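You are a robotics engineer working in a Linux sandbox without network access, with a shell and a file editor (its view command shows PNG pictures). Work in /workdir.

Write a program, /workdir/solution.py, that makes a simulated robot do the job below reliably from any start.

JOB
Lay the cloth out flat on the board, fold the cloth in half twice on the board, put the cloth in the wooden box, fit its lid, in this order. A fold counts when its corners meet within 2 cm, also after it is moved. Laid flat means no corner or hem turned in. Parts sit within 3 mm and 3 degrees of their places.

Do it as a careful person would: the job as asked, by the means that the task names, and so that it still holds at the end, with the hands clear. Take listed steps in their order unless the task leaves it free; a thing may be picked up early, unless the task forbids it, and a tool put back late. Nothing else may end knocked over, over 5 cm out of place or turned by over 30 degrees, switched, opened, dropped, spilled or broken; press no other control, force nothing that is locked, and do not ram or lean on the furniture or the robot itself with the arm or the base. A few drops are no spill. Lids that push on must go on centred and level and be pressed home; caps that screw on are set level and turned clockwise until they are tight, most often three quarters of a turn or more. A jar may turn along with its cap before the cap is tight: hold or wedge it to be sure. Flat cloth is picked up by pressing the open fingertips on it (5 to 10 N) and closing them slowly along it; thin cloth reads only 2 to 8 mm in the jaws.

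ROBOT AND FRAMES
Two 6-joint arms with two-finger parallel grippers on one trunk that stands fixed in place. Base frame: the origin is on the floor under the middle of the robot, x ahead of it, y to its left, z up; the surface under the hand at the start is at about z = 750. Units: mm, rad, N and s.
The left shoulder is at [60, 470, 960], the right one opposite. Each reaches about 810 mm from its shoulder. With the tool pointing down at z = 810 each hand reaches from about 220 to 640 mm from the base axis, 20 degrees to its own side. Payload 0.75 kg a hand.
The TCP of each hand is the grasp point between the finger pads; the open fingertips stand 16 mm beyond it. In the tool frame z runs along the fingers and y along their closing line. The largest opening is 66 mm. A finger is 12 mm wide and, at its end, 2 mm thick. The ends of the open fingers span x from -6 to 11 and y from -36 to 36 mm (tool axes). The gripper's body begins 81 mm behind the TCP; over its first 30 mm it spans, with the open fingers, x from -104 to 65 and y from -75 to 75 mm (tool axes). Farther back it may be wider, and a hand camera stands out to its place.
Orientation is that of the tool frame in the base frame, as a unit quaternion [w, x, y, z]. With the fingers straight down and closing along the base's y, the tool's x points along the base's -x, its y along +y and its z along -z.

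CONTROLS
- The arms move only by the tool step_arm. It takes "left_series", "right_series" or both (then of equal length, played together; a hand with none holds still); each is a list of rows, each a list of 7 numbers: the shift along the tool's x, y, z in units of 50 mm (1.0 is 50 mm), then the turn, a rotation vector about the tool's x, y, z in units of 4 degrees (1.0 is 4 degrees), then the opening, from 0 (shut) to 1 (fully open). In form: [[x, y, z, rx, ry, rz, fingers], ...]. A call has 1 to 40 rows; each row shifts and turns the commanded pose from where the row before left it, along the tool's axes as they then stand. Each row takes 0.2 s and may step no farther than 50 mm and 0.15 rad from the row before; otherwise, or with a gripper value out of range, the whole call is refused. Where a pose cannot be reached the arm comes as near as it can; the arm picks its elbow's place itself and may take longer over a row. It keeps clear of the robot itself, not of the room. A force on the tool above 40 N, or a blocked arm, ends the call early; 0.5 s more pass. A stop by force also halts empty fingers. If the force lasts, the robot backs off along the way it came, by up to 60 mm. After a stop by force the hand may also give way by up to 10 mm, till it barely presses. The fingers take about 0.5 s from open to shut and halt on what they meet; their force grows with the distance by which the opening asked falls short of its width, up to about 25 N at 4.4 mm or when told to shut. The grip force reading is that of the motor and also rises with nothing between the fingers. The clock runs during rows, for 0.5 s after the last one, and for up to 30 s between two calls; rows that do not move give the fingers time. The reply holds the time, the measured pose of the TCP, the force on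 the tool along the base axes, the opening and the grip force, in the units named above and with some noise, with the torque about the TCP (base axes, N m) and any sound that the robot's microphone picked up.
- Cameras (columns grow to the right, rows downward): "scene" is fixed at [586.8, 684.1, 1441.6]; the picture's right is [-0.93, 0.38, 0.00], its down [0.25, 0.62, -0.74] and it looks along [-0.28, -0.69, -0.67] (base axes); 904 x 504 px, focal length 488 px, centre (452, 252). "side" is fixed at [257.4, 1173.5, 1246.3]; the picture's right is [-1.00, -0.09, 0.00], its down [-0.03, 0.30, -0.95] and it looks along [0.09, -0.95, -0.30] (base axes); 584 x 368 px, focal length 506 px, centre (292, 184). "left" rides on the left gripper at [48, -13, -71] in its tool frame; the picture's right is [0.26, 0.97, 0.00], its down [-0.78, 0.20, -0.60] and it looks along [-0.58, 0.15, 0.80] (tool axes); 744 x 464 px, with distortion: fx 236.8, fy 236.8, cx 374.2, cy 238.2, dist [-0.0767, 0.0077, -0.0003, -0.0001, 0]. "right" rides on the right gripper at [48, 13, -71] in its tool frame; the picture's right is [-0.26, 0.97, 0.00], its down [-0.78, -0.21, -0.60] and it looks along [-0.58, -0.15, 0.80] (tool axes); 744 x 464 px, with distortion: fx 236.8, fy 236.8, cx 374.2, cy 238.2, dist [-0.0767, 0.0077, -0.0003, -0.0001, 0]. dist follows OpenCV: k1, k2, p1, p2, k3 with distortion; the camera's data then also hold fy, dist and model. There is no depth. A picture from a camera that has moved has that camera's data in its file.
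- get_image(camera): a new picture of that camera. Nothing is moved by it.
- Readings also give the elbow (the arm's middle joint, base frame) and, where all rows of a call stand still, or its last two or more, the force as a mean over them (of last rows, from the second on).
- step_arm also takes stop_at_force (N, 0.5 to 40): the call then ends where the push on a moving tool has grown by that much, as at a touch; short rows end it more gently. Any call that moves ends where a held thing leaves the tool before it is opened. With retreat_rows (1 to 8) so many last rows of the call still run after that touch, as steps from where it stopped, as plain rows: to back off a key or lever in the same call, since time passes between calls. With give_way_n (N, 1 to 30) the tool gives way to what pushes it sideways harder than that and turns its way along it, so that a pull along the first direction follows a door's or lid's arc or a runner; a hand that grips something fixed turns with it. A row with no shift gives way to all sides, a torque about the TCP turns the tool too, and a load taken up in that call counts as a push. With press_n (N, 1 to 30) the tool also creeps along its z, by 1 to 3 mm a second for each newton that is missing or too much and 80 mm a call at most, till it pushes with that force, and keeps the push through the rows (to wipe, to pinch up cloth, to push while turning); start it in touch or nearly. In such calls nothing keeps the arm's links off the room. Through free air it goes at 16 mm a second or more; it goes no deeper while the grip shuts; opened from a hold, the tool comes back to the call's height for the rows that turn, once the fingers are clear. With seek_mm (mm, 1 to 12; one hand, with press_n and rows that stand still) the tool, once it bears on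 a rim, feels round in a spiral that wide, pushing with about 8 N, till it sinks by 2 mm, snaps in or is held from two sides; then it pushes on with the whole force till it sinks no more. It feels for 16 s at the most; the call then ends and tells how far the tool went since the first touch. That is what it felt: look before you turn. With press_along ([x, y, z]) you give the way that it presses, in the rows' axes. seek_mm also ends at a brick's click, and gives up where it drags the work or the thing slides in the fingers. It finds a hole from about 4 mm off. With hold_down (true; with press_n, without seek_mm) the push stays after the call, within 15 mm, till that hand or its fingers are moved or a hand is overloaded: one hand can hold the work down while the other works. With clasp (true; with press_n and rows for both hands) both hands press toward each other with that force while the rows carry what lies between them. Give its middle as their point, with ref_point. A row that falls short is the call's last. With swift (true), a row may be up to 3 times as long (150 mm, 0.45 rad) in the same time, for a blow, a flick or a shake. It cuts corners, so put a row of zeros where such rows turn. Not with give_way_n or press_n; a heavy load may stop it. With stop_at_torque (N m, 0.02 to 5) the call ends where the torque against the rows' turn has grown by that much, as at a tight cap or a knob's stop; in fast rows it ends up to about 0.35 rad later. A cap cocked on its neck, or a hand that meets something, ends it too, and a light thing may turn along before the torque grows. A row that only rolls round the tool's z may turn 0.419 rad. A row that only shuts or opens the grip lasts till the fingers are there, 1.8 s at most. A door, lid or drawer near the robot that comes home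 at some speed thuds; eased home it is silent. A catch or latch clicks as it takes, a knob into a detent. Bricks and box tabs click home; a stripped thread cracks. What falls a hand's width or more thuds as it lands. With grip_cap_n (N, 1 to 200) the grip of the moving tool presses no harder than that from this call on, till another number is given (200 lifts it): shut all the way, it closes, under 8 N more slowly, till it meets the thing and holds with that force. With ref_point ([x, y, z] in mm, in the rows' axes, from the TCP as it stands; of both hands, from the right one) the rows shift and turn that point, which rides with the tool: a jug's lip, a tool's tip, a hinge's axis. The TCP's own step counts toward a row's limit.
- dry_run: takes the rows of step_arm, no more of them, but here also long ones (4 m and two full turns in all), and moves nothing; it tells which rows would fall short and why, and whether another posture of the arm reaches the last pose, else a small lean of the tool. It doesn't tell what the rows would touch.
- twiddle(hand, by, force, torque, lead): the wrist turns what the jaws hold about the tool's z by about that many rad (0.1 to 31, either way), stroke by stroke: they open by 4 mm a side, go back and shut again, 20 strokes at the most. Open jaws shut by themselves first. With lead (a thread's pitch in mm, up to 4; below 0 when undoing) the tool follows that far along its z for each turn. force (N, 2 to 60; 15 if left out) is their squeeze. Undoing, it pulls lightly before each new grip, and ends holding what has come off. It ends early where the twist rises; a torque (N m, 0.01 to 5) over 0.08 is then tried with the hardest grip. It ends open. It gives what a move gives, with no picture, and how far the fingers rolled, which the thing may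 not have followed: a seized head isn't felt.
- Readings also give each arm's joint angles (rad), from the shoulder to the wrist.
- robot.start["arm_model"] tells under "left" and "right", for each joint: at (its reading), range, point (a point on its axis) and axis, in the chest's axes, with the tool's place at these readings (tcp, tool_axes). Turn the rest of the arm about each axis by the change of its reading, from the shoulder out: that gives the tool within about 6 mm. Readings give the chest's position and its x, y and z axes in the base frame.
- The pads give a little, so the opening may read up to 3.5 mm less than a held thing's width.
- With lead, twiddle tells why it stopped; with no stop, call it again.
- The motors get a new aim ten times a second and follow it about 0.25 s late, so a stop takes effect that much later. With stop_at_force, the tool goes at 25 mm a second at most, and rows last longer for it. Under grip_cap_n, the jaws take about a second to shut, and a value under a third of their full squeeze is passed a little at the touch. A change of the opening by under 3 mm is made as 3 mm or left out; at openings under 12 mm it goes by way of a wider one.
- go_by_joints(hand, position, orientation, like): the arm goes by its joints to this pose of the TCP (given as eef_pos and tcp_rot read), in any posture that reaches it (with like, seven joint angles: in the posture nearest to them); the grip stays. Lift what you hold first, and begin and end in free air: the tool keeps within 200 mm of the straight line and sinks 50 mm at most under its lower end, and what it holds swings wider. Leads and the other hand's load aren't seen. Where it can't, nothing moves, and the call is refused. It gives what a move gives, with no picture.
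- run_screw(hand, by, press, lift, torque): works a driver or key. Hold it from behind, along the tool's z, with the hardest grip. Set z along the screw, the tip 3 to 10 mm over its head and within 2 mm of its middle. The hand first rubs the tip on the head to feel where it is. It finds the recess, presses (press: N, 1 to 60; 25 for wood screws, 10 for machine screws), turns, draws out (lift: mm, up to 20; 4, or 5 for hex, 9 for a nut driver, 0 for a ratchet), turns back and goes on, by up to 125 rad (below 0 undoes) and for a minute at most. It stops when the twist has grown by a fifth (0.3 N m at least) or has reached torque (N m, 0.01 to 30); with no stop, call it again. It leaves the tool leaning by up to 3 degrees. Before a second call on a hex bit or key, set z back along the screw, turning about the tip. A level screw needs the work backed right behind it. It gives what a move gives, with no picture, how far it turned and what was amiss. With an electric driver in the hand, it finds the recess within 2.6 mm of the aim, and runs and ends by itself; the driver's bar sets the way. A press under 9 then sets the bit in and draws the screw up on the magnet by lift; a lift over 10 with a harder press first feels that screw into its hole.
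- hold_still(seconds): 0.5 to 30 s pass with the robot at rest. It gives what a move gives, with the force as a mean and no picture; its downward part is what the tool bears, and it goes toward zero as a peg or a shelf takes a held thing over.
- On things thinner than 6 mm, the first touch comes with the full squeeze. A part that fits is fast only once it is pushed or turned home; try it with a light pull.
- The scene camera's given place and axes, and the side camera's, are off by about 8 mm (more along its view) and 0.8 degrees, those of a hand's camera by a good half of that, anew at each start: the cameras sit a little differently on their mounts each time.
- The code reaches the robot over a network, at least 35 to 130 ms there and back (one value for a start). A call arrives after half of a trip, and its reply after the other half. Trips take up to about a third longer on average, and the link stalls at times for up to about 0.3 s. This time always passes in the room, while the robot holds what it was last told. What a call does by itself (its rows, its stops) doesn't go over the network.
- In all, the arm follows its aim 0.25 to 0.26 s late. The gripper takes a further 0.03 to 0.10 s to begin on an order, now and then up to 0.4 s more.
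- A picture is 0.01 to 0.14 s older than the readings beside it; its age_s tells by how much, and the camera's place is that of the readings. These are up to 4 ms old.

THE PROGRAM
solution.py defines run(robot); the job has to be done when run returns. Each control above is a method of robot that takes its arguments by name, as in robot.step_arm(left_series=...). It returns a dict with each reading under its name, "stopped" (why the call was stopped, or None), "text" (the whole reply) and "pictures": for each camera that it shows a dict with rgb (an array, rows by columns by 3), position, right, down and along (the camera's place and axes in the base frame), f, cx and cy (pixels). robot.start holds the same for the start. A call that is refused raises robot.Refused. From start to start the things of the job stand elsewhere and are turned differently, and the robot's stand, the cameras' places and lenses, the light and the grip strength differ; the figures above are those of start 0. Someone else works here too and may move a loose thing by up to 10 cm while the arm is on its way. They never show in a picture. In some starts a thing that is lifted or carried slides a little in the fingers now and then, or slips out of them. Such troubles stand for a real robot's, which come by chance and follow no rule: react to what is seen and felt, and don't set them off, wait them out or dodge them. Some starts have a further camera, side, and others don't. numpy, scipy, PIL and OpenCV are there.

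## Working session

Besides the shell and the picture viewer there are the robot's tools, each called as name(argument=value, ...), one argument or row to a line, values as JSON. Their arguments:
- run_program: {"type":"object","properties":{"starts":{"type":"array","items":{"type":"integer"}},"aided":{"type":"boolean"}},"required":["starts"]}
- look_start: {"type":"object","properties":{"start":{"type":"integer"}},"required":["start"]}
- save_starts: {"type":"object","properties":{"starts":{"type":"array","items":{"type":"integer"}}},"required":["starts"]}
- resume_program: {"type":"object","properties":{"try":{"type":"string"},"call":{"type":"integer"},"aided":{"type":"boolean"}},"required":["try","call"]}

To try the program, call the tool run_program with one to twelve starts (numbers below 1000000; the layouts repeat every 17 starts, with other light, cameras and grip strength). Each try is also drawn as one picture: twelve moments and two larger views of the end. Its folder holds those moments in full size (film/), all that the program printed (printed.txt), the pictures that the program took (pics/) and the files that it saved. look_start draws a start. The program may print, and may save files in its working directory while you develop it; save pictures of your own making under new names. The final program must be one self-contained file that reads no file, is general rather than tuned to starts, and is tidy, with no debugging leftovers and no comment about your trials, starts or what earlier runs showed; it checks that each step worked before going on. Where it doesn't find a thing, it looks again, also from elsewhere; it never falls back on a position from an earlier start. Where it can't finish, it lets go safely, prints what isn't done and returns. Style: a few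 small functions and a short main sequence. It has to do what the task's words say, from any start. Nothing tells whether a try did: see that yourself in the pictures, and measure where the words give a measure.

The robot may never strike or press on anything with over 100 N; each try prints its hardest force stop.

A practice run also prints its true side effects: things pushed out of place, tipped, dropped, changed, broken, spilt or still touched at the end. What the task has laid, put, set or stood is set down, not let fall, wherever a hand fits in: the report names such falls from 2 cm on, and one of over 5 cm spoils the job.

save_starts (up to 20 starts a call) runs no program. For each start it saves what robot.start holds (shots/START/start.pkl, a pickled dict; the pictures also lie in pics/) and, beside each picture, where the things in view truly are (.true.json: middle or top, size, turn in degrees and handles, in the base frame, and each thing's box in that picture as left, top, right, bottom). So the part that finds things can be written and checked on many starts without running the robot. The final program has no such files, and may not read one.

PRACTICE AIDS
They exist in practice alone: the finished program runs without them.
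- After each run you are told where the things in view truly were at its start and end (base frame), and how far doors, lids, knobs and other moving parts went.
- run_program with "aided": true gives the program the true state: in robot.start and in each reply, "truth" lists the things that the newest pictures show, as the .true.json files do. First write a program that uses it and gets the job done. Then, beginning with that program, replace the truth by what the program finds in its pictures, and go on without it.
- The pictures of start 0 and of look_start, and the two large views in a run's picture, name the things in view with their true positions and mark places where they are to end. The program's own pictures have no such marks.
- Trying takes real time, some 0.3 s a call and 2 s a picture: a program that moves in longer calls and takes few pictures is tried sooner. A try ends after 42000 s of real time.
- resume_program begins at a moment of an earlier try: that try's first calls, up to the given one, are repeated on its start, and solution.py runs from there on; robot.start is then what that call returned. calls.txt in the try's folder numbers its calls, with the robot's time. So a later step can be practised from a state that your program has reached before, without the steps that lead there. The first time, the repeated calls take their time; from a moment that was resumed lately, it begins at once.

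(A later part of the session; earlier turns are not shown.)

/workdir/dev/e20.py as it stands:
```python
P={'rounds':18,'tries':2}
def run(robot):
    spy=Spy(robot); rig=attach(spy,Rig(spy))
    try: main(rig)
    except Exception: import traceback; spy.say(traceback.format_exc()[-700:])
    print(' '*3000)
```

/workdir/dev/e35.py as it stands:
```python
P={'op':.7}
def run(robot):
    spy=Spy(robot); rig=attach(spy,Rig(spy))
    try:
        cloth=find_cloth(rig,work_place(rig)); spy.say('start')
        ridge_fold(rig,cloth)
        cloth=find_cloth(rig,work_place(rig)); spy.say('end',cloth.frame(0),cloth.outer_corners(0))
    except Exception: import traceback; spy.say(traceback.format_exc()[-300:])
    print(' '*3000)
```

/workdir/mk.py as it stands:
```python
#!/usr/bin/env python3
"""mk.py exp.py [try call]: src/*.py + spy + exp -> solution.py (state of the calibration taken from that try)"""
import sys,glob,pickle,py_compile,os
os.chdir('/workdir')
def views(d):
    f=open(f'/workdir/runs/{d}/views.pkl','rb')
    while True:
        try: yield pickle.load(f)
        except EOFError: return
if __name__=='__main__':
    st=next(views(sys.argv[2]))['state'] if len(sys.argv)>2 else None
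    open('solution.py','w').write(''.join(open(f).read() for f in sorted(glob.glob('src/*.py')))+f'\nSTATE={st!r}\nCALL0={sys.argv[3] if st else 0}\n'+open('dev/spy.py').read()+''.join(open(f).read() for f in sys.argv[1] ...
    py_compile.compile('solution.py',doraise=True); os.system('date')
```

```bash
cd /workdir && wc -l src/*.py dev/e20.py dev/e35.py mk.py
```

```text
   82 src/a_head.py
  130 src/b_arm.py
  131 src/c_view.py
  157 src/d_rig.py
  128 src/e_sight.py
  410 src/f_cloth.py
  138 src/g_fold.py
  118 src/h_box.py
   48 src/i_main.py
    6 dev/e20.py
    9 dev/e35.py
   13 mk.py
 1370 total
```

```bash
cd /workdir && cat src/a_head.py src/b_arm.py src/c_view.py
```

```text
"""Spread a cloth on the board, fold it twice, put it in the wooden box and fit the lid.

Lengths are in mm and angles in rad, in the base frame. A hand's pose is the point between
its fingertips and the tool's rotation matrix.
"""
from collections import namedtuple
from contextlib import contextmanager, suppress
from itertools import combinations, permutations, product, zip_longest

import cv2
import numpy as np
from scipy import ndimage
from scipy.optimize import least_squares
from scipy.spatial.transform import Rotation
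from scipy.special import expit

BOARD, BOARD_HEIGHT = 420.0, 6.0
CLOTH, NEARLY_OPEN = 315.0, .78
BOX, BOX_HEIGHT, BOX_DEPTH = 216.0, 45.0, 39.0
LID_HEIGHT, LID_PLATE, KNOB = 14.0, 7.0, 28.0
UPPER_ARM, FOREARM, HAND, FINGER = np.array([59.55, 0.0, 300.0]), 300.0, 215.7, 16.0
X, Y, UP = np.eye(3)
DEG, QUARTER = np.pi / 180, np.pi / 2

Square = namedtuple("Square", "centre yaw")
Corner = namedtuple("Corner", "place inward merit", defaults=(1.0,))
Step = namedtuple("Step", "tip rot opening", defaults=(None, None, None))


class Trouble(Exception):
    """A step could not be done as planned."""


# ---------------------------------------------------------------- geometry

def turn(vector):
    return cv2.Rodrigues(np.asarray(vector, float))[0]


def turn_between(first, second):
    return Rotation.from_matrix(first.T @ second).as_rotvec()


def length(vectors):
    return np.linalg.norm(vectors, axis=-1)


def mix(first, second, share):
    return first + (second - first) * share


def heading(angle):
    return np.array([np.cos(angle), np.sin(angle), 0.0])


def bearing(vector):
    return np.arctan2(vector[1], vector[0])


def wrap(angle, period=2 * np.pi):
    return (angle + period / 2) % period - period / 2


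def place_on(square, ahead, left, up=0.0):
    """A point given from the middle of a square, along its sides."""
    return square.centre + turn(UP * square.yaw) @ np.array([ahead, left, up], float)


def off_centre(square, points):
    """How far points lie from the middle of a square, along whichever of its sides that is farther."""
    return abs((points - square.centre) @ turn(UP * square.yaw))[..., :2].max(-1)


def shifted(steps, shift):
    return {arm: Step(step.tip + shift, step.rot) for arm, step in steps.items()}


def pointing(yaw, lean=0.0):
    """Fingers down with the camera facing yaw, and the fingertips leant that way."""
    return turn(UP * yaw) @ turn(-Y * lean) @ np.diag([-1.0, 1.0, -1.0])


# ---------------------------------------------------------------- arms

class Arm:
    """Kinematics of one arm, with the errors of its joints, its foot and its camera."""

    SPREAD = np.r_[np.array([1, .5, .5, 3, 3, 4]) * DEG, 6, 4, 3, 6, 6, 6, [.5 * DEG] * 3, .01, 2, 2]
    BODY = np.array([(x, y * side, z) for side in (1, -1) for x, y, z in (
        (0, 40, 0), (0, 68, -80), (-30, 76, -97), (30, 76, -97), (-104, 25, -100), (68, 25, -90))])

    def __init__(self, name, reading):
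        self.name, self.side = name, 1 if name == "left" else -1
        self.shoulder = np.array([60.0, 470.0 * self.side, 960.0])
        self.error = np.zeros(len(self.SPREAD))
        self.read(reading)
        self.aim, self.opening = None, 1.0
        self.goal = Step(*self.pose())
        picture = reading["pictures"][name]
        self.mount = (self.goal.rot.T @ (picture["position"] - self.goal.tip),
                      self.goal.rot.T @ camera_axes(picture))

    def read(self, reading):
        self.joints = np.delete(reading[self.name + "_joint angles"], 2)
        self.joints[[0, 3, 5]] *= -self.side
        self.planned = self.joints
        self.width = reading[self.name + "_width"]
        self.squeeze = reading[self.name + "_grasp_force"]

    @property
    def holding(self):
        return self.opening == 0 and self.width > .7

    def forward(self, q):
        upper = turn(UP * q[0]) @ turn(Y * q[1])
        fore = upper @ turn(Y * (q[2] - QUARTER))
        rot = fore @ turn(X * q[3]) @ turn(Y * q[4]) @ turn(X * q[5]) @ turn(Y * QUARTER)
        return self.shoulder + upper @ UPPER_ARM + fore[:, 0] * FOREARM + rot[:, 2] * HAND, rot

    def pose(self, joints=None):
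        """The true pose at these joint readings."""
        tip, rot = self.forward((self.joints if joints is None else joints) + self.error[:6])
        return tip + self.error[6:9], rot

    def solve(self, tip, rot):
        """The joint readings at a true pose; NaN where it is too far."""
        wrist = tip - self.error[6:9] - rot[:, 2] * HAND - self.shoulder
        out, far, upper = length(wrist[:2]), length(wrist), length(UPPER_ARM)
        if far > upper + FOREARM:
            return np.full(6, np.nan)
        lean = np.arctan2(out, wrist[2])
        lean -= np.arccos((upper ** 2 + far ** 2 - FOREARM ** 2) / (2 * upper * far))
        dip = np.arctan2(upper * np.cos(lean) - wrist[2], out - upper * np.sin(lean))
        lean -= np.arctan2(UPPER_ARM[0], UPPER_ARM[2])
        m = (turn(UP * bearing(wrist)) @ turn(Y * dip)).T @ rot @ turn(-Y * QUARTER)
        return np.array([bearing(wrist), lean, dip - lean + QUARTER, np.arctan2(m[1, 0], -m[2, 0]),
                         np.arccos(m[0, 0]), np.arctan2(m[0, 1], m[0, 2])]) - self.error[:6]

    def reaches(self, tip, rot):
        """Whether the joints allow a pose and the hand keeps off the robot's base plate."""
        q = self.solve(tip, rot)
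        body = tip + self.BODY @ rot.T
        over_plate = (body[:, 0] < 178) & (abs(body[:, 1]) < 660) & (body[:, 2] < 852)
        return bool(q[1] < 1.19 and .55 < q[2] < 2.9 and abs(q[3]) < 2.9 and .25 < q[4] < 2.12
                    and abs(q[5]) < 2.95 and not over_plate.any())

    def step_to(self, tip, rot, opening=None, back=0.0):
        """A step to this pose, or back from it along the fingers, which lean as far as the arm's reach asks."""
        axis = heading(bearing(tip - self.shoulder) - QUARTER)
        for angle in sorted(np.arange(-30, 76, 3) * DEG, key=abs):
            leant = turn(axis * angle) @ rot
            if self.reaches(tip - leant[:, 2] * back, leant):
                return Step(tip - leant[:, 2] * back, leant, opening)
        raise Trouble(f"the {self.name} hand does not reach {np.round(tip)}")

    def level_step(self, tip, yaw, opening, slack=0, least=0):
        """A step to tip with both fingertips level, facing within slack degrees of yaw; or None."""
        leans = range(least or -36, 46, 3)
        for lean, off in sorted(product(leans, range(-slack, slack + 1, 10)),
                                key=lambda choice: abs(choice[0] - 5) + abs(choice[1])):
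            rot = pointing(yaw + off * DEG, lean * DEG)
            if all(self.reaches(tip + UP * up, rot) for up in (-8, 60)):
                return Step(tip, rot, opening)
        return None

    @staticmethod
    def lag(joints, motion):
        """How far friction and weight keep the joints behind their aim in a motion."""
        forward = np.array([.15, -.1 - .5 * joints[1], .13, .2, .13, .2])
        backward = -np.array([.15, 1.34 + 1.3 * joints[1], .9, .2, .35, .2])
        return mix(backward, forward, np.clip(.5 + motion / (.3 * DEG), 0, 1)) * DEG

    def rows(self, aims):
        """The rows of step_arm that lead through these joint angles."""
        poses = [self.forward(aim) for aim in aims]
        return np.array([[*(b - a - (b_rot - a_rot)[:, 2] * FINGER) @ a_rot / 50,
                          *turn_between(a_rot, b_rot) / (4 * DEG), self.opening]
                         for (a, a_rot), (b, b_rot) in zip(poses, poses[1:])])

    def rows_needed(self, step, speed):
        if step.tip is None:
            return 1
        rows = self.rows(np.linspace(self.planned, self.solve(step.tip, step.rot), 7))
        return int(6 * max(length(rows[:, :3]).max() * 250 / speed, length(rows[:, 3:6]).max() / 1.9) + 1.6)

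    def rows_to(self, step, count):
        """Make a step the new goal. Gives its rows, which take up the lag as early as they can."""
        opening, aims = self.opening, [self.aim] * (count + 1)
        self.opening = opening if step.opening is None else step.opening
        if step.tip is not None:
            start, self.planned, self.goal = self.planned, self.solve(step.tip, step.rot), step
            lags = self.aim - start, self.lag(self.planned, self.planned - start)
            for ramp in range(1, count + 1):
                aims = np.linspace(start, self.planned, count + 1)
                aims += mix(*lags, np.minimum(np.arange(count + 1) / ramp, 1)[:, None])
                if (length(self.rows(aims)[:, :6].reshape(-1, 2, 3)) < (1, 2.14)).all():
                    break
        self.aim, rows = aims[-1], self.rows(aims)
        rows[:, 6] = np.linspace(opening, self.opening, count + 1)[1:]
        return rows.tolist()

    def view(self, picture, joints=None):
        """A picture of this hand's camera, placed where the camera truly is."""
        tip, rot = self.pose(joints)
        place, axes = self.mount
        place = place + self.error[9:12]
        edges = [np.cross(Y, 12 * X - place)]
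        edges += [np.cross([24, 0, 60], [8, 29 * side, 0] - place) * side for side in (1, -1)]
        return View(picture, tip + rot @ place, rot @ turn(self.error[12:15]) @ axes, self.error[15:],
                    rot @ np.transpose(edges))


# ---------------------------------------------------------------- pictures

def camera_axes(picture):
    axes = np.column_stack([picture[key] for key in ("right", "down", "along")])
    return Rotation.from_matrix(axes).as_matrix()


def developed(picture):
    return dict(picture, smooth=cv2.GaussianBlur(picture["rgb"].astype(np.float32), (0, 0), .7) + 4)


def warmth(colours):
    """Clearly positive on wood and on the board, clearly negative on the blue table."""
    return np.log(colours[..., 0] / colours[..., 2])


class View:
    """A picture with the place, axes and lens of its camera."""

    def __init__(self, picture, place, axes, lens_error=(0, 0, 0), fingers=-np.outer(UP, [1, 1, 1])):
        self.image, self.place, self.axes, self.fingers = picture["smooth"], place, axes, fingers
        self.focal = np.array([picture["f"], picture.get("fy", picture["f"])]) * (1 + lens_error[0])
        self.middle = np.array([picture["cx"], picture["cy"]]) - .5 + lens_error[1:]
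        self.distortion = np.array(picture.get("dist", np.zeros(5)), float)

    def pixels(self, points):
        seen = (points - self.place) @ self.axes
        x, y = np.moveaxis(seen[..., :2] / np.maximum(seen[..., 2:], 1.0), -1, 0)
        k1, k2, p1, p2, k3 = self.distortion
        r2 = np.minimum(x * x + y * y, 9)
        scale = 1 + r2 * (k1 + r2 * (k2 + r2 * k3)) + 2 * (p1 * y + p2 * x) * (r2 < 9)
        return np.stack([x * scale + p2 * r2, y * scale + p1 * r2], -1) * self.focal + self.middle

    def colours(self, pixels):
        """Colours at a 2-D array of pixels; black outside the picture."""
        pixels = np.clip(pixels, -9, 4000).astype(np.float32)
        return cv2.remap(self.image, pixels, None, cv2.INTER_LINEAR, borderValue=(4, 4, 4))

    def shows(self, points):
        """Whether points are in the picture, and before the open fingers or between them."""
        pixels = self.pixels(points)
        inside = (pixels > 2) & (pixels < np.array(self.image.shape[1::-1]) - 3)
        free = (points - self.place) @ self.fingers > 0
        return inside.all(-1) & (free[..., 0] | free[..., 1:].all(-1))


def slab_outline(square, size, height, eye):
    """Points on the outline of a square slab as seen from eye, and the outline's direction there."""
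    points, ways = [], []
    for out in (heading(square.yaw + k * QUARTER) for k in range(4)):
        middle, way = square.centre + out * size / 2, np.cross(UP, out)
        middle = middle - UP * height * ((eye - middle) @ out > 0)
        points += [middle + way * size * share for share in np.linspace(-.46, .46, 24)]
        ways += [way] * 24
    return np.array(points), np.array(ways)


def find_edges(view, points, ways, reach):
    """Where brown first gives way to blue across an expected outline: found, pixels, normals."""
    pixels = view.pixels(points)
    along = view.pixels(points + ways) - pixels
    normals = along[:, ::-1] * [-1, 1] / (length(along)[:, None] + 1e-9)
    offsets = np.arange(-reach - 3, reach + 3.1, .5)
    colours = view.colours(pixels[:, None] + offsets[:, None] * normals[:, None])
    warm, tint = warmth(colours), colours[..., 0] - colours[..., 2]
    crossing = (warm[:, :-12] > .3) & (warm[:, 12:] < -.17)
    crossing &= np.arange(crossing.shape[1]) < crossing.argmax(1)[:, None] + 12
    fall = (tint[:, 4:-8] - tint[:, 8:-4]) * crossing
    first = fall.argmax(1)
    profile = np.take_along_axis(tint, first[:, None] + np.arange(13), 1)
    brown = np.clip((profile - profile[:, -1:]) / (profile[:, :1] - profile[:, -1:] + 1e-6), 0, 1)
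    shift = offsets[first] + (brown.sum(1) - .5) / 2
    return fall.max(1) > 3, pixels + shift[:, None] * normals, normals


def fit_outlines(model, size, reaches, extra=lambda: ()):
    """Fit the size unknowns of model, which gives (view, points, ways) for each picture.

    The unknowns are in units of their expected spread. Gives them and the edge points that agree.
    """
    def misses(x):
        return np.concatenate([((view.pixels(points) - pixels) * normals).sum(1)[found]
                               for (view, points, _), (found, pixels, normals) in zip(model(x), edges)])

    def cost(x):
        miss = misses(x) * 8 / reach
        return np.r_[np.sign(miss) * np.sqrt(np.log1p(miss ** 2)), extra(), x]

    x = np.zeros(size)
    for reach in reaches:
        edges = [find_edges(*outline, reach) for outline in model(x)]
        x = least_squares(cost, x, max_nfev=12).x
    return x, int((abs(misses(x)) < 1.5).sum())


def ground(centre, yaw, half, pitch):
    """A level grid of points; its first index runs along yaw and its second to the left of that."""
    line = np.arange(-half, half + 1, pitch, dtype=float)
    return centre + line[:, None, None] * heading(yaw) + line[:, None] * heading(yaw + QUARTER)


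def find_square(view, around, half, size, allowed=lambda points: True):
    """The square of this size that is most brown within and most blue around, and its score."""
    best, inner = (-np.inf, None), int(size / 5) | 1
    for yaw in np.arange(0, 90, 3) * DEG:
        points = ground(around, yaw, half, 5)
        colours = view.colours(view.pixels(points))
        brown = (warmth(colours) > .3) & (colours[..., 0] > 1.12 * colours[..., 1]) & allowed(points)
        blue = (warmth(colours) < -.17).astype(float)
        rim = [ndimage.uniform_filter(blue, n) * n * n for n in (inner + 6, inner)]
        score = ndimage.uniform_filter(brown - blue, inner) + .5 * (rim[0] - rim[1]) / (12 * inner + 36)
        if score.max() > best[0]:
            best = score.max(), Square(points.reshape(-1, 3)[score.argmax()], yaw)
    return best


def fingertip_pixels(views, expected):
    """The inner end of each open finger: the peak of what stays colourless in all these pictures."""
    colour = np.mean([np.ptp(view.image, axis=2) for view in views], 0)
    parts = ndimage.label(colour < .45 * np.median(colour[:150]))[0]
    across = (expected[1] - expected[0]) / length(expected[1] - expected[0])
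    found = []
    for (column, row), inward in zip(expected.astype(int) - 45, (across, -across)):
        window = parts[row:row + 90, column:column + 90]
        finger = np.argwhere(window == np.bincount(window.ravel(), minlength=2)[1:].argmax() + 1)[:, ::-1]
        if not len(finger):
            return None
        found.append(finger[(finger @ (across[::-1] * [1, -1] + .7 * inward)).argmax()] + (column, row))
    return np.array(found)
```

```bash
cd /workdir && cat src/d_rig.py src/e_sight.py
```

```text
# ---------------------------------------------------------------- moving

class Rig:
    """The robot: moves both arms together and takes pictures."""

    def __init__(self, robot):
        self.robot = robot
        self.arms = self.left, self.right = [Arm(name, robot.start) for name in ("left", "right")]
        self.scene_error, self.board = np.zeros(6), None

    def picture(self, camera):
        return developed(self.robot.get_image(camera=camera)["pictures"][camera])

    def scene(self, picture=None):
        picture = picture or self.picture("scene")
        return View(picture, picture["position"] + self.scene_error[:3],
                    turn(self.scene_error[3:]) @ camera_axes(picture))

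    def look(self, arm):
        return arm.view(self.picture(arm.name))

    def read(self, reading):
        for arm in (self.left, self.right):
            arm.read(reading)
        return reading["stopped"] or ("a hand fell short" if "out of reach" in reading["text"] else None)

    def anchor(self, arm):
        """Rows count from the commanded pose: make that the pose at which the hand stands."""
        arm.aim = arm.joints + arm.lag(arm.joints, 0)
        tip, rot = arm.forward(arm.aim)
        like = np.insert(arm.aim * np.where([1, 0, 0, 1, 0, 1], -arm.side, 1), 2, 0)
        try:
            self.read(self.robot.go_by_joints(
                hand=arm.name, position=(tip - rot[:, 2] * FINGER).tolist(), like=like.tolist(),
                orientation=np.roll(Rotation.from_matrix(rot).as_quat(), 1).tolist()))
        except self.robot.Refused as refusal:
            print("going on from the pose as read:", refusal)

    def move(self, paths, speed=220.0, tries=3, **options):
        """Take each hand along its steps, all in time with each other."""
        loaded = [arm for arm in paths if arm.holding and all(not step.opening for step in paths[arm])]
        for arm, steps in paths.items():
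            if any(step.tip is not None and np.isnan(arm.solve(*step[:2])).any() for step in steps):
                raise Trouble(f"the way is out of the {arm.name} hand's reach")
            if arm.aim is None:
                self.anchor(arm)
        rows = {arm: [] for arm in paths}
        for steps in zip_longest(*paths.values(), fillvalue=Step()):
            count = max(arm.rows_needed(step, speed) for arm, step in zip(paths, steps))
            for arm, step in zip(paths, steps):
                rows[arm] += arm.rows_to(step, count)
        for first in range(0, len(rows[arm]), 40):
            series = {arm.name + "_series": rows[arm][first:first + 40] for arm in paths}
            stopped = self.read(self.robot.step_arm(**series, **options))
            if stopped:
                break
        if stopped or "press_n" in options:
            for arm in paths:
                arm.aim, arm.goal = None, Step(*arm.pose())
        if not all(arm.holding for arm in loaded):
            raise Trouble("a hand lost its hold")
        if stopped:
            # The stop for a lost load also comes when only a loose layer of cloth leaves the fingers.
            if tries == 1 or not ("left the tool" in stopped or "fell short" in stopped):
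                raise Trouble(stopped)
            passed = np.argmin([length(step.tip - arm.goal.tip) for step in paths[arm] if step.tip is not None] or 0)
            self.move({arm: steps[passed:] for arm, steps in paths.items()}, speed, tries - 1)

    def carry(self, *targets, speed=200.0, **options):
        """Take the hands through these targets as if a bar joined them."""
        arms = list(targets[0])
        paths = {arm: [] for arm in arms}
        for start, end in zip([{arm: arm.goal for arm in arms}, *targets], targets):
            tips = np.array([[target[arm].tip for arm in arms] for target in (start, end)])
            middles = tips.mean(1)
            spokes = tips - middles[:, None]
            swing = wrap(bearing(spokes[1, 0]) - bearing(spokes[0, 0]))
            turns = {arm: turn_between(start[arm].rot, end[arm].rot) for arm in arms}
            count = max(*length(tips[1] - tips[0]) / 60, *length(list(turns.values())) / .35)
            for share in np.linspace(0, 1, int(count) + 2)[1:]:
                for arm, first, last in zip(arms, *spokes):
                    spoke = turn(UP * swing * share) @ mix(first, turn(-UP * swing) @ last, share)
                    rot = start[arm].rot @ turn(turns[arm] * share)
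                    paths[arm].append(arm.step_to(mix(*middles, share) + spoke, rot))
        self.move(paths, speed, **options)

    def press(self, holds, force, openings, slides=None, **options):
        """Press down while the fingers go through these openings. Till they are shut, each row slides the hand."""
        series = {arm.name + "_series": [
            [*(slides[arm] @ hold.rot / 50 if slides and opening else (0, 0, 0)), 0, 0, 0,
             min(opening, hold.opening or 1)] for opening in openings] for arm, hold in holds.items()}
        along = -np.mean([arm.pose()[1][2] for arm in holds], 0)
        stopped = self.read(self.robot.step_arm(**series, press_n=force, press_along=along.tolist(), **options))
        for arm, rows in zip(holds, series.values()):
            arm.aim, arm.goal, arm.opening = None, Step(*arm.pose()), rows[-1][6]
        return stopped

    def feel_board(self, arms):
        """Correct the height of hands whose fingertips are pressed on the board."""
        for arm in arms:
            if off_centre(self.board, arm.goal.tip) < BOARD / 2 - 20:
                arm.error[8] += np.clip(self.board.centre[2] + 1.5 - arm.goal.tip[2], -5, 5) / 2

    def rise(self, arm):
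        """A step straight up, clear of what stands on the table."""
        return arm.step_to(arm.goal.tip + UP * max(self.board.centre[2] + 120 - arm.goal.tip[2], 0), arm.goal.rot)

    def park(self, arms):
        """Take these hands out of the way, each to its own side."""
        if arms:
            self.move({arm: [self.rise(arm), arm.step_to(arm.shoulder + [300, 60 * arm.side, 70], pointing(0))]
                       for arm in arms})

    def grip(self, arms, opening):
        self.move({arm: [Step(opening=opening)] for arm in arms})


def calibrate(rig):
    """Find the board, and fit the errors of the arms and cameras to its edges seen from many sides."""
    scene = rig.picture("scene")
    score, rough = find_square(rig.scene(scene), np.array([400.0, -150.0, 746.0]), 850, BOARD)
    if score < .7:
        raise Trouble("the board is not in view")
    rough = Square(rough.centre, wrap(rough.yaw + 20 * DEG, QUARTER) - 20 * DEG)
    rig.arms = [arm for arm in rig.arms if length(rough.centre - arm.shoulder) < 900]
    shots = []
    for ahead, out, up, yaw, lean in ((-60, 230, 260, 30, -10), (-90, 190, 150, -10, -5), (0, 330, 230, 85, 5),
                                      (90, 270, 190, 130, 5), (40, 200, 290, 80, -5)):
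        rig.move({arm: [arm.step_to(place_on(rough, ahead, out * arm.side, up),
                                    pointing(rough.yaw - yaw * DEG * arm.side, lean * DEG), 1.0), Step(), Step()]
                  for arm in rig.arms})
        shots += [(arm, rig.picture(arm.name), arm.joints) for arm in rig.arms]

    def finger_ends(arm):
        picture, joints = next(shot[1:] for shot in shots if shot[0] is arm)
        tip, rot = arm.pose(joints)
        return arm.view(picture, joints).pixels(tip + np.array([[8, -33.4, 0], [8, 33.4, 0]]) @ rot.T)

    def finger_misses():
        return 2 * np.ravel([finger_ends(arm) - seen for arm, seen in ends.items() if seen is not None])

    def model(x):
        rig.board = Square(rough.centre + x[:3] * 25, rough.yaw + x[3] * 3 * DEG)
        rig.scene_error = x[4:10] * np.repeat([10, .8 * DEG], 3)
        for arm, error in zip(rig.arms, x[10:].reshape(len(rig.arms), -1)):
            arm.error = error * Arm.SPREAD
        views = [rig.scene(scene)] + [arm.view(picture, joints) for arm, picture, joints in shots]
        return [(view, *slab_outline(rig.board, BOARD, BOARD_HEIGHT, view.place)) for view in views]

    ends = {arm: fingertip_pixels([arm.view(*shot[1:]) for shot in shots if shot[0] is arm], finger_ends(arm))
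            for arm in rig.arms}
    x, agreeing = fit_outlines(model, 10 + len(Arm.SPREAD) * len(rig.arms), (45, 25, 10, 4), finger_misses)
    model(x)
    if agreeing < 25 * len(shots):
        raise Trouble("the cameras do not agree on the board")


# ---------------------------------------------------------------- seeing the cloth

class Cloth:
    """The cloth as seen from above: a level grid with its footprint."""

    PITCH = 2.0

    def __init__(self, views, around, board, half=300):
        self.points = ground(np.r_[around[:2], board.centre[2] + 2], 0, half, self.PITCH)
        shown = np.array([view.shows(self.points) for view in views])
        colours = np.array([view.colours(view.pixels(self.points)) for view in views])
        pale = np.array([self.pale(view, seen, board) for view, seen in zip(views, colours)])
        allowed = (self.points[..., 0] > 150) | (abs(self.points[..., 1]) > 680)
        allowed &= (abs((self.points - board.centre) @ turn(UP * board.yaw)) < (280, 590, 9)).all(-1)
        parts = ndimage.label(ndimage.binary_opening(
            (pale | ~shown).all(0) & pale.any(0) & allowed, np.ones((3, 3))))[0]
        largest = parts == np.bincount(parts.ravel(), minlength=2)[1:].argmax() + 1
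        self.mask = ndimage.binary_fill_holes(ndimage.binary_closing(largest, np.ones((3, 3))))
        self.whole = ndimage.binary_erosion(shown.any(0), iterations=3)[self.mask].all()
        self.cells = self.points[self.mask]
        self.share = len(self.cells) * (self.PITCH / CLOTH) ** 2
        self.roomy = (self.points - board.centre) @ heading(board.yaw + QUARTER) > 10 - BOARD / 2
        self.raised = pale.any(0) & ~pale.all(0) & shown.all(0)

    @staticmethod
    def pale(view, colours, board):
        """Which colours are neither blue like the table nor as dark or as yellow as the board."""
        brown = view.colours(view.pixels(ground(*board, BOARD / 2 - 6, 6)))
        brown = brown[(warmth(brown) > .33) & (brown[..., 0] > np.maximum(1.17 * brown[..., 1], 70))]
        _, board_green, board_blue = np.median(brown, 0) if len(brown) > 200 else (130, 100, 75)
        green, blue = colours[..., 1], colours[..., 2]
        warm = warmth(colours) > -.12
        bright = blue > np.maximum(1.25 * board_blue, .58 * ndimage.maximum_filter(blue * warm, 7))
        return ndimage.binary_closing(warm & bright & (green / blue < .96 * board_green / board_blue))

    def at(self, layer, points):
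        cells = (np.asarray(points) - self.points[0, 0])[..., :2] / self.PITCH
        return ndimage.map_coordinates(layer.astype(float), np.moveaxis(cells, -1, 0), order=1)

    def corner(self, first, second):
        """Where the edges meet that face these two ways."""
        if self.share < .01:
            raise Trouble("the cloth is not where it was")
        inner = self.cells[(self.cells @ (first + second)).argmax()] - 32 * (first + second)
        steps, band = np.arange(.5, 60)[:, None, None], np.arange(-20, 21, 4)[:, None]
        return inner + sum(way * np.median(self.at(self.mask, inner + steps * way + band * other).sum(0))
                           for way, other in permutations((first, second)))

    def frame(self):
        """The rectangle around the cloth: its middle, its yaw, and its depth and width."""
        middle, sizes, angle = cv2.minAreaRect(self.cells[:, :2].astype(np.float32))
        quarters = -round(angle / 90)
        return np.r_[middle, self.cells[0, 2]], angle * DEG + quarters * QUARTER, np.roll(sizes, quarters)

    def axes(self):
        """The ways ahead and to the left along the sides of the cloth."""
        return turn(UP * self.frame()[1]).T[:2]

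    def outer_corners(self):
        """The corners of the cloth as a rectangle: far left, near left, near right and far right."""
        way, across = self.axes()
        return np.array([self.corner(way * out, across * side) for out, side in ((1, 1), (-1, 1), (-1, -1), (1, -1))])

    def sides(self):
        """The lengths of its far, left, near and right sides."""
        corners = self.outer_corners()
        return length(corners - np.roll(corners, 1, 0))

    def tips(self):
        """The tips of the outline, likeliest first. The cloth's own corners are sharp, low and far out."""
        def around(layer, radius):
            disc = length(ground(np.zeros(3), 0, radius, self.PITCH)) < radius
            return cv2.filter2D(layer.astype(float), -1, disc / disc.sum())

        blunt = np.where(self.mask, around(self.mask, 30), 1)
        odds = 6.7 - 26 * blunt - 6 * around(self.raised, 36) + length(self.points - self.cells.mean(0)) / 65
        peaks = (odds == ndimage.maximum_filter(odds, 25)) & (blunt < .45) & self.roomy
        return sorted((Corner(place, bearing(self.cells[length(self.cells - place) < 45].mean(0) - place), chance)
                       for place, chance in zip(self.points[peaks], expit(odds[peaks]))), key=lambda tip: -tip.merit)

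    def square_corners(self):
        """The places where the outline is most like a right angle, the best first."""
        line = np.arange(-21, 70, self.PITCH)
        wedge, found = np.float32(np.minimum.outer(line, line) > 0), []
        for yaw in np.arange(0, 360, 4) * DEG:
            points = ground(self.cells.mean(0), yaw, 300, self.PITCH)
            misfit = cv2.matchTemplate(np.float32(self.at(self.mask, points)), wedge, cv2.TM_SQDIFF) / wedge.size
            found += [Corner(points[i + 10:i + 12, j + 10:j + 12].mean((0, 1)), yaw + QUARTER / 2, 1 - misfit[i, j])
                      for i, j in np.argwhere((misfit == ndimage.minimum_filter(misfit, 31)) & (misfit < .07))]
        found.sort(key=lambda corner: -corner.merit)
        return [corner for k, corner in enumerate(found)
                if all(length(corner.place - better.place) > 50 for better in found[:k])]


def lookout(arm, centre, scale=1.0):
    """A pose from which this hand's camera sees the surroundings of centre, clear of the fingers."""
    for back, off in product(range(190, 600, 50), (90, 75, 60, 45)):
        yaw, lean = -arm.side * off * DEG, np.arctan2(back + 160, 440) - 22 * DEG
        tip = centre + (UP * 370 - heading(yaw) * back) * scale
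        rot = pointing(yaw, lean) @ turn(UP * arm.side * 10 * DEG)
        if arm.reaches(tip, rot):
            return Step(tip, rot, 1.0)
    raise Trouble(f"the {arm.name} hand cannot look at {np.round(centre)}")


def survey(rig, centre):
    """Lift the hands and take a picture of centre with each of them."""
    if any(arm.holding for arm in rig.arms):
        let_go(rig)
    rig.move({arm: [rig.rise(arm), lookout(arm, centre), Step()] for arm in rig.arms})
    return [rig.look(arm) for arm in rig.arms]


def find_cloth(rig, expected):
    """Look for the cloth where it is expected, then all along the table."""
    for centre in (expected, *(place_on(rig.board, 0, left) for left in (0, 360, -250))):
        for _ in range(2):
            cloth = Cloth(survey(rig, centre), centre, rig.board)
            if cloth.share < .07:
                break
            if cloth.whole:
                return cloth
            centre = cloth.cells.mean(0)
        else:
            return cloth
    raise Trouble("the cloth is not in view")
```

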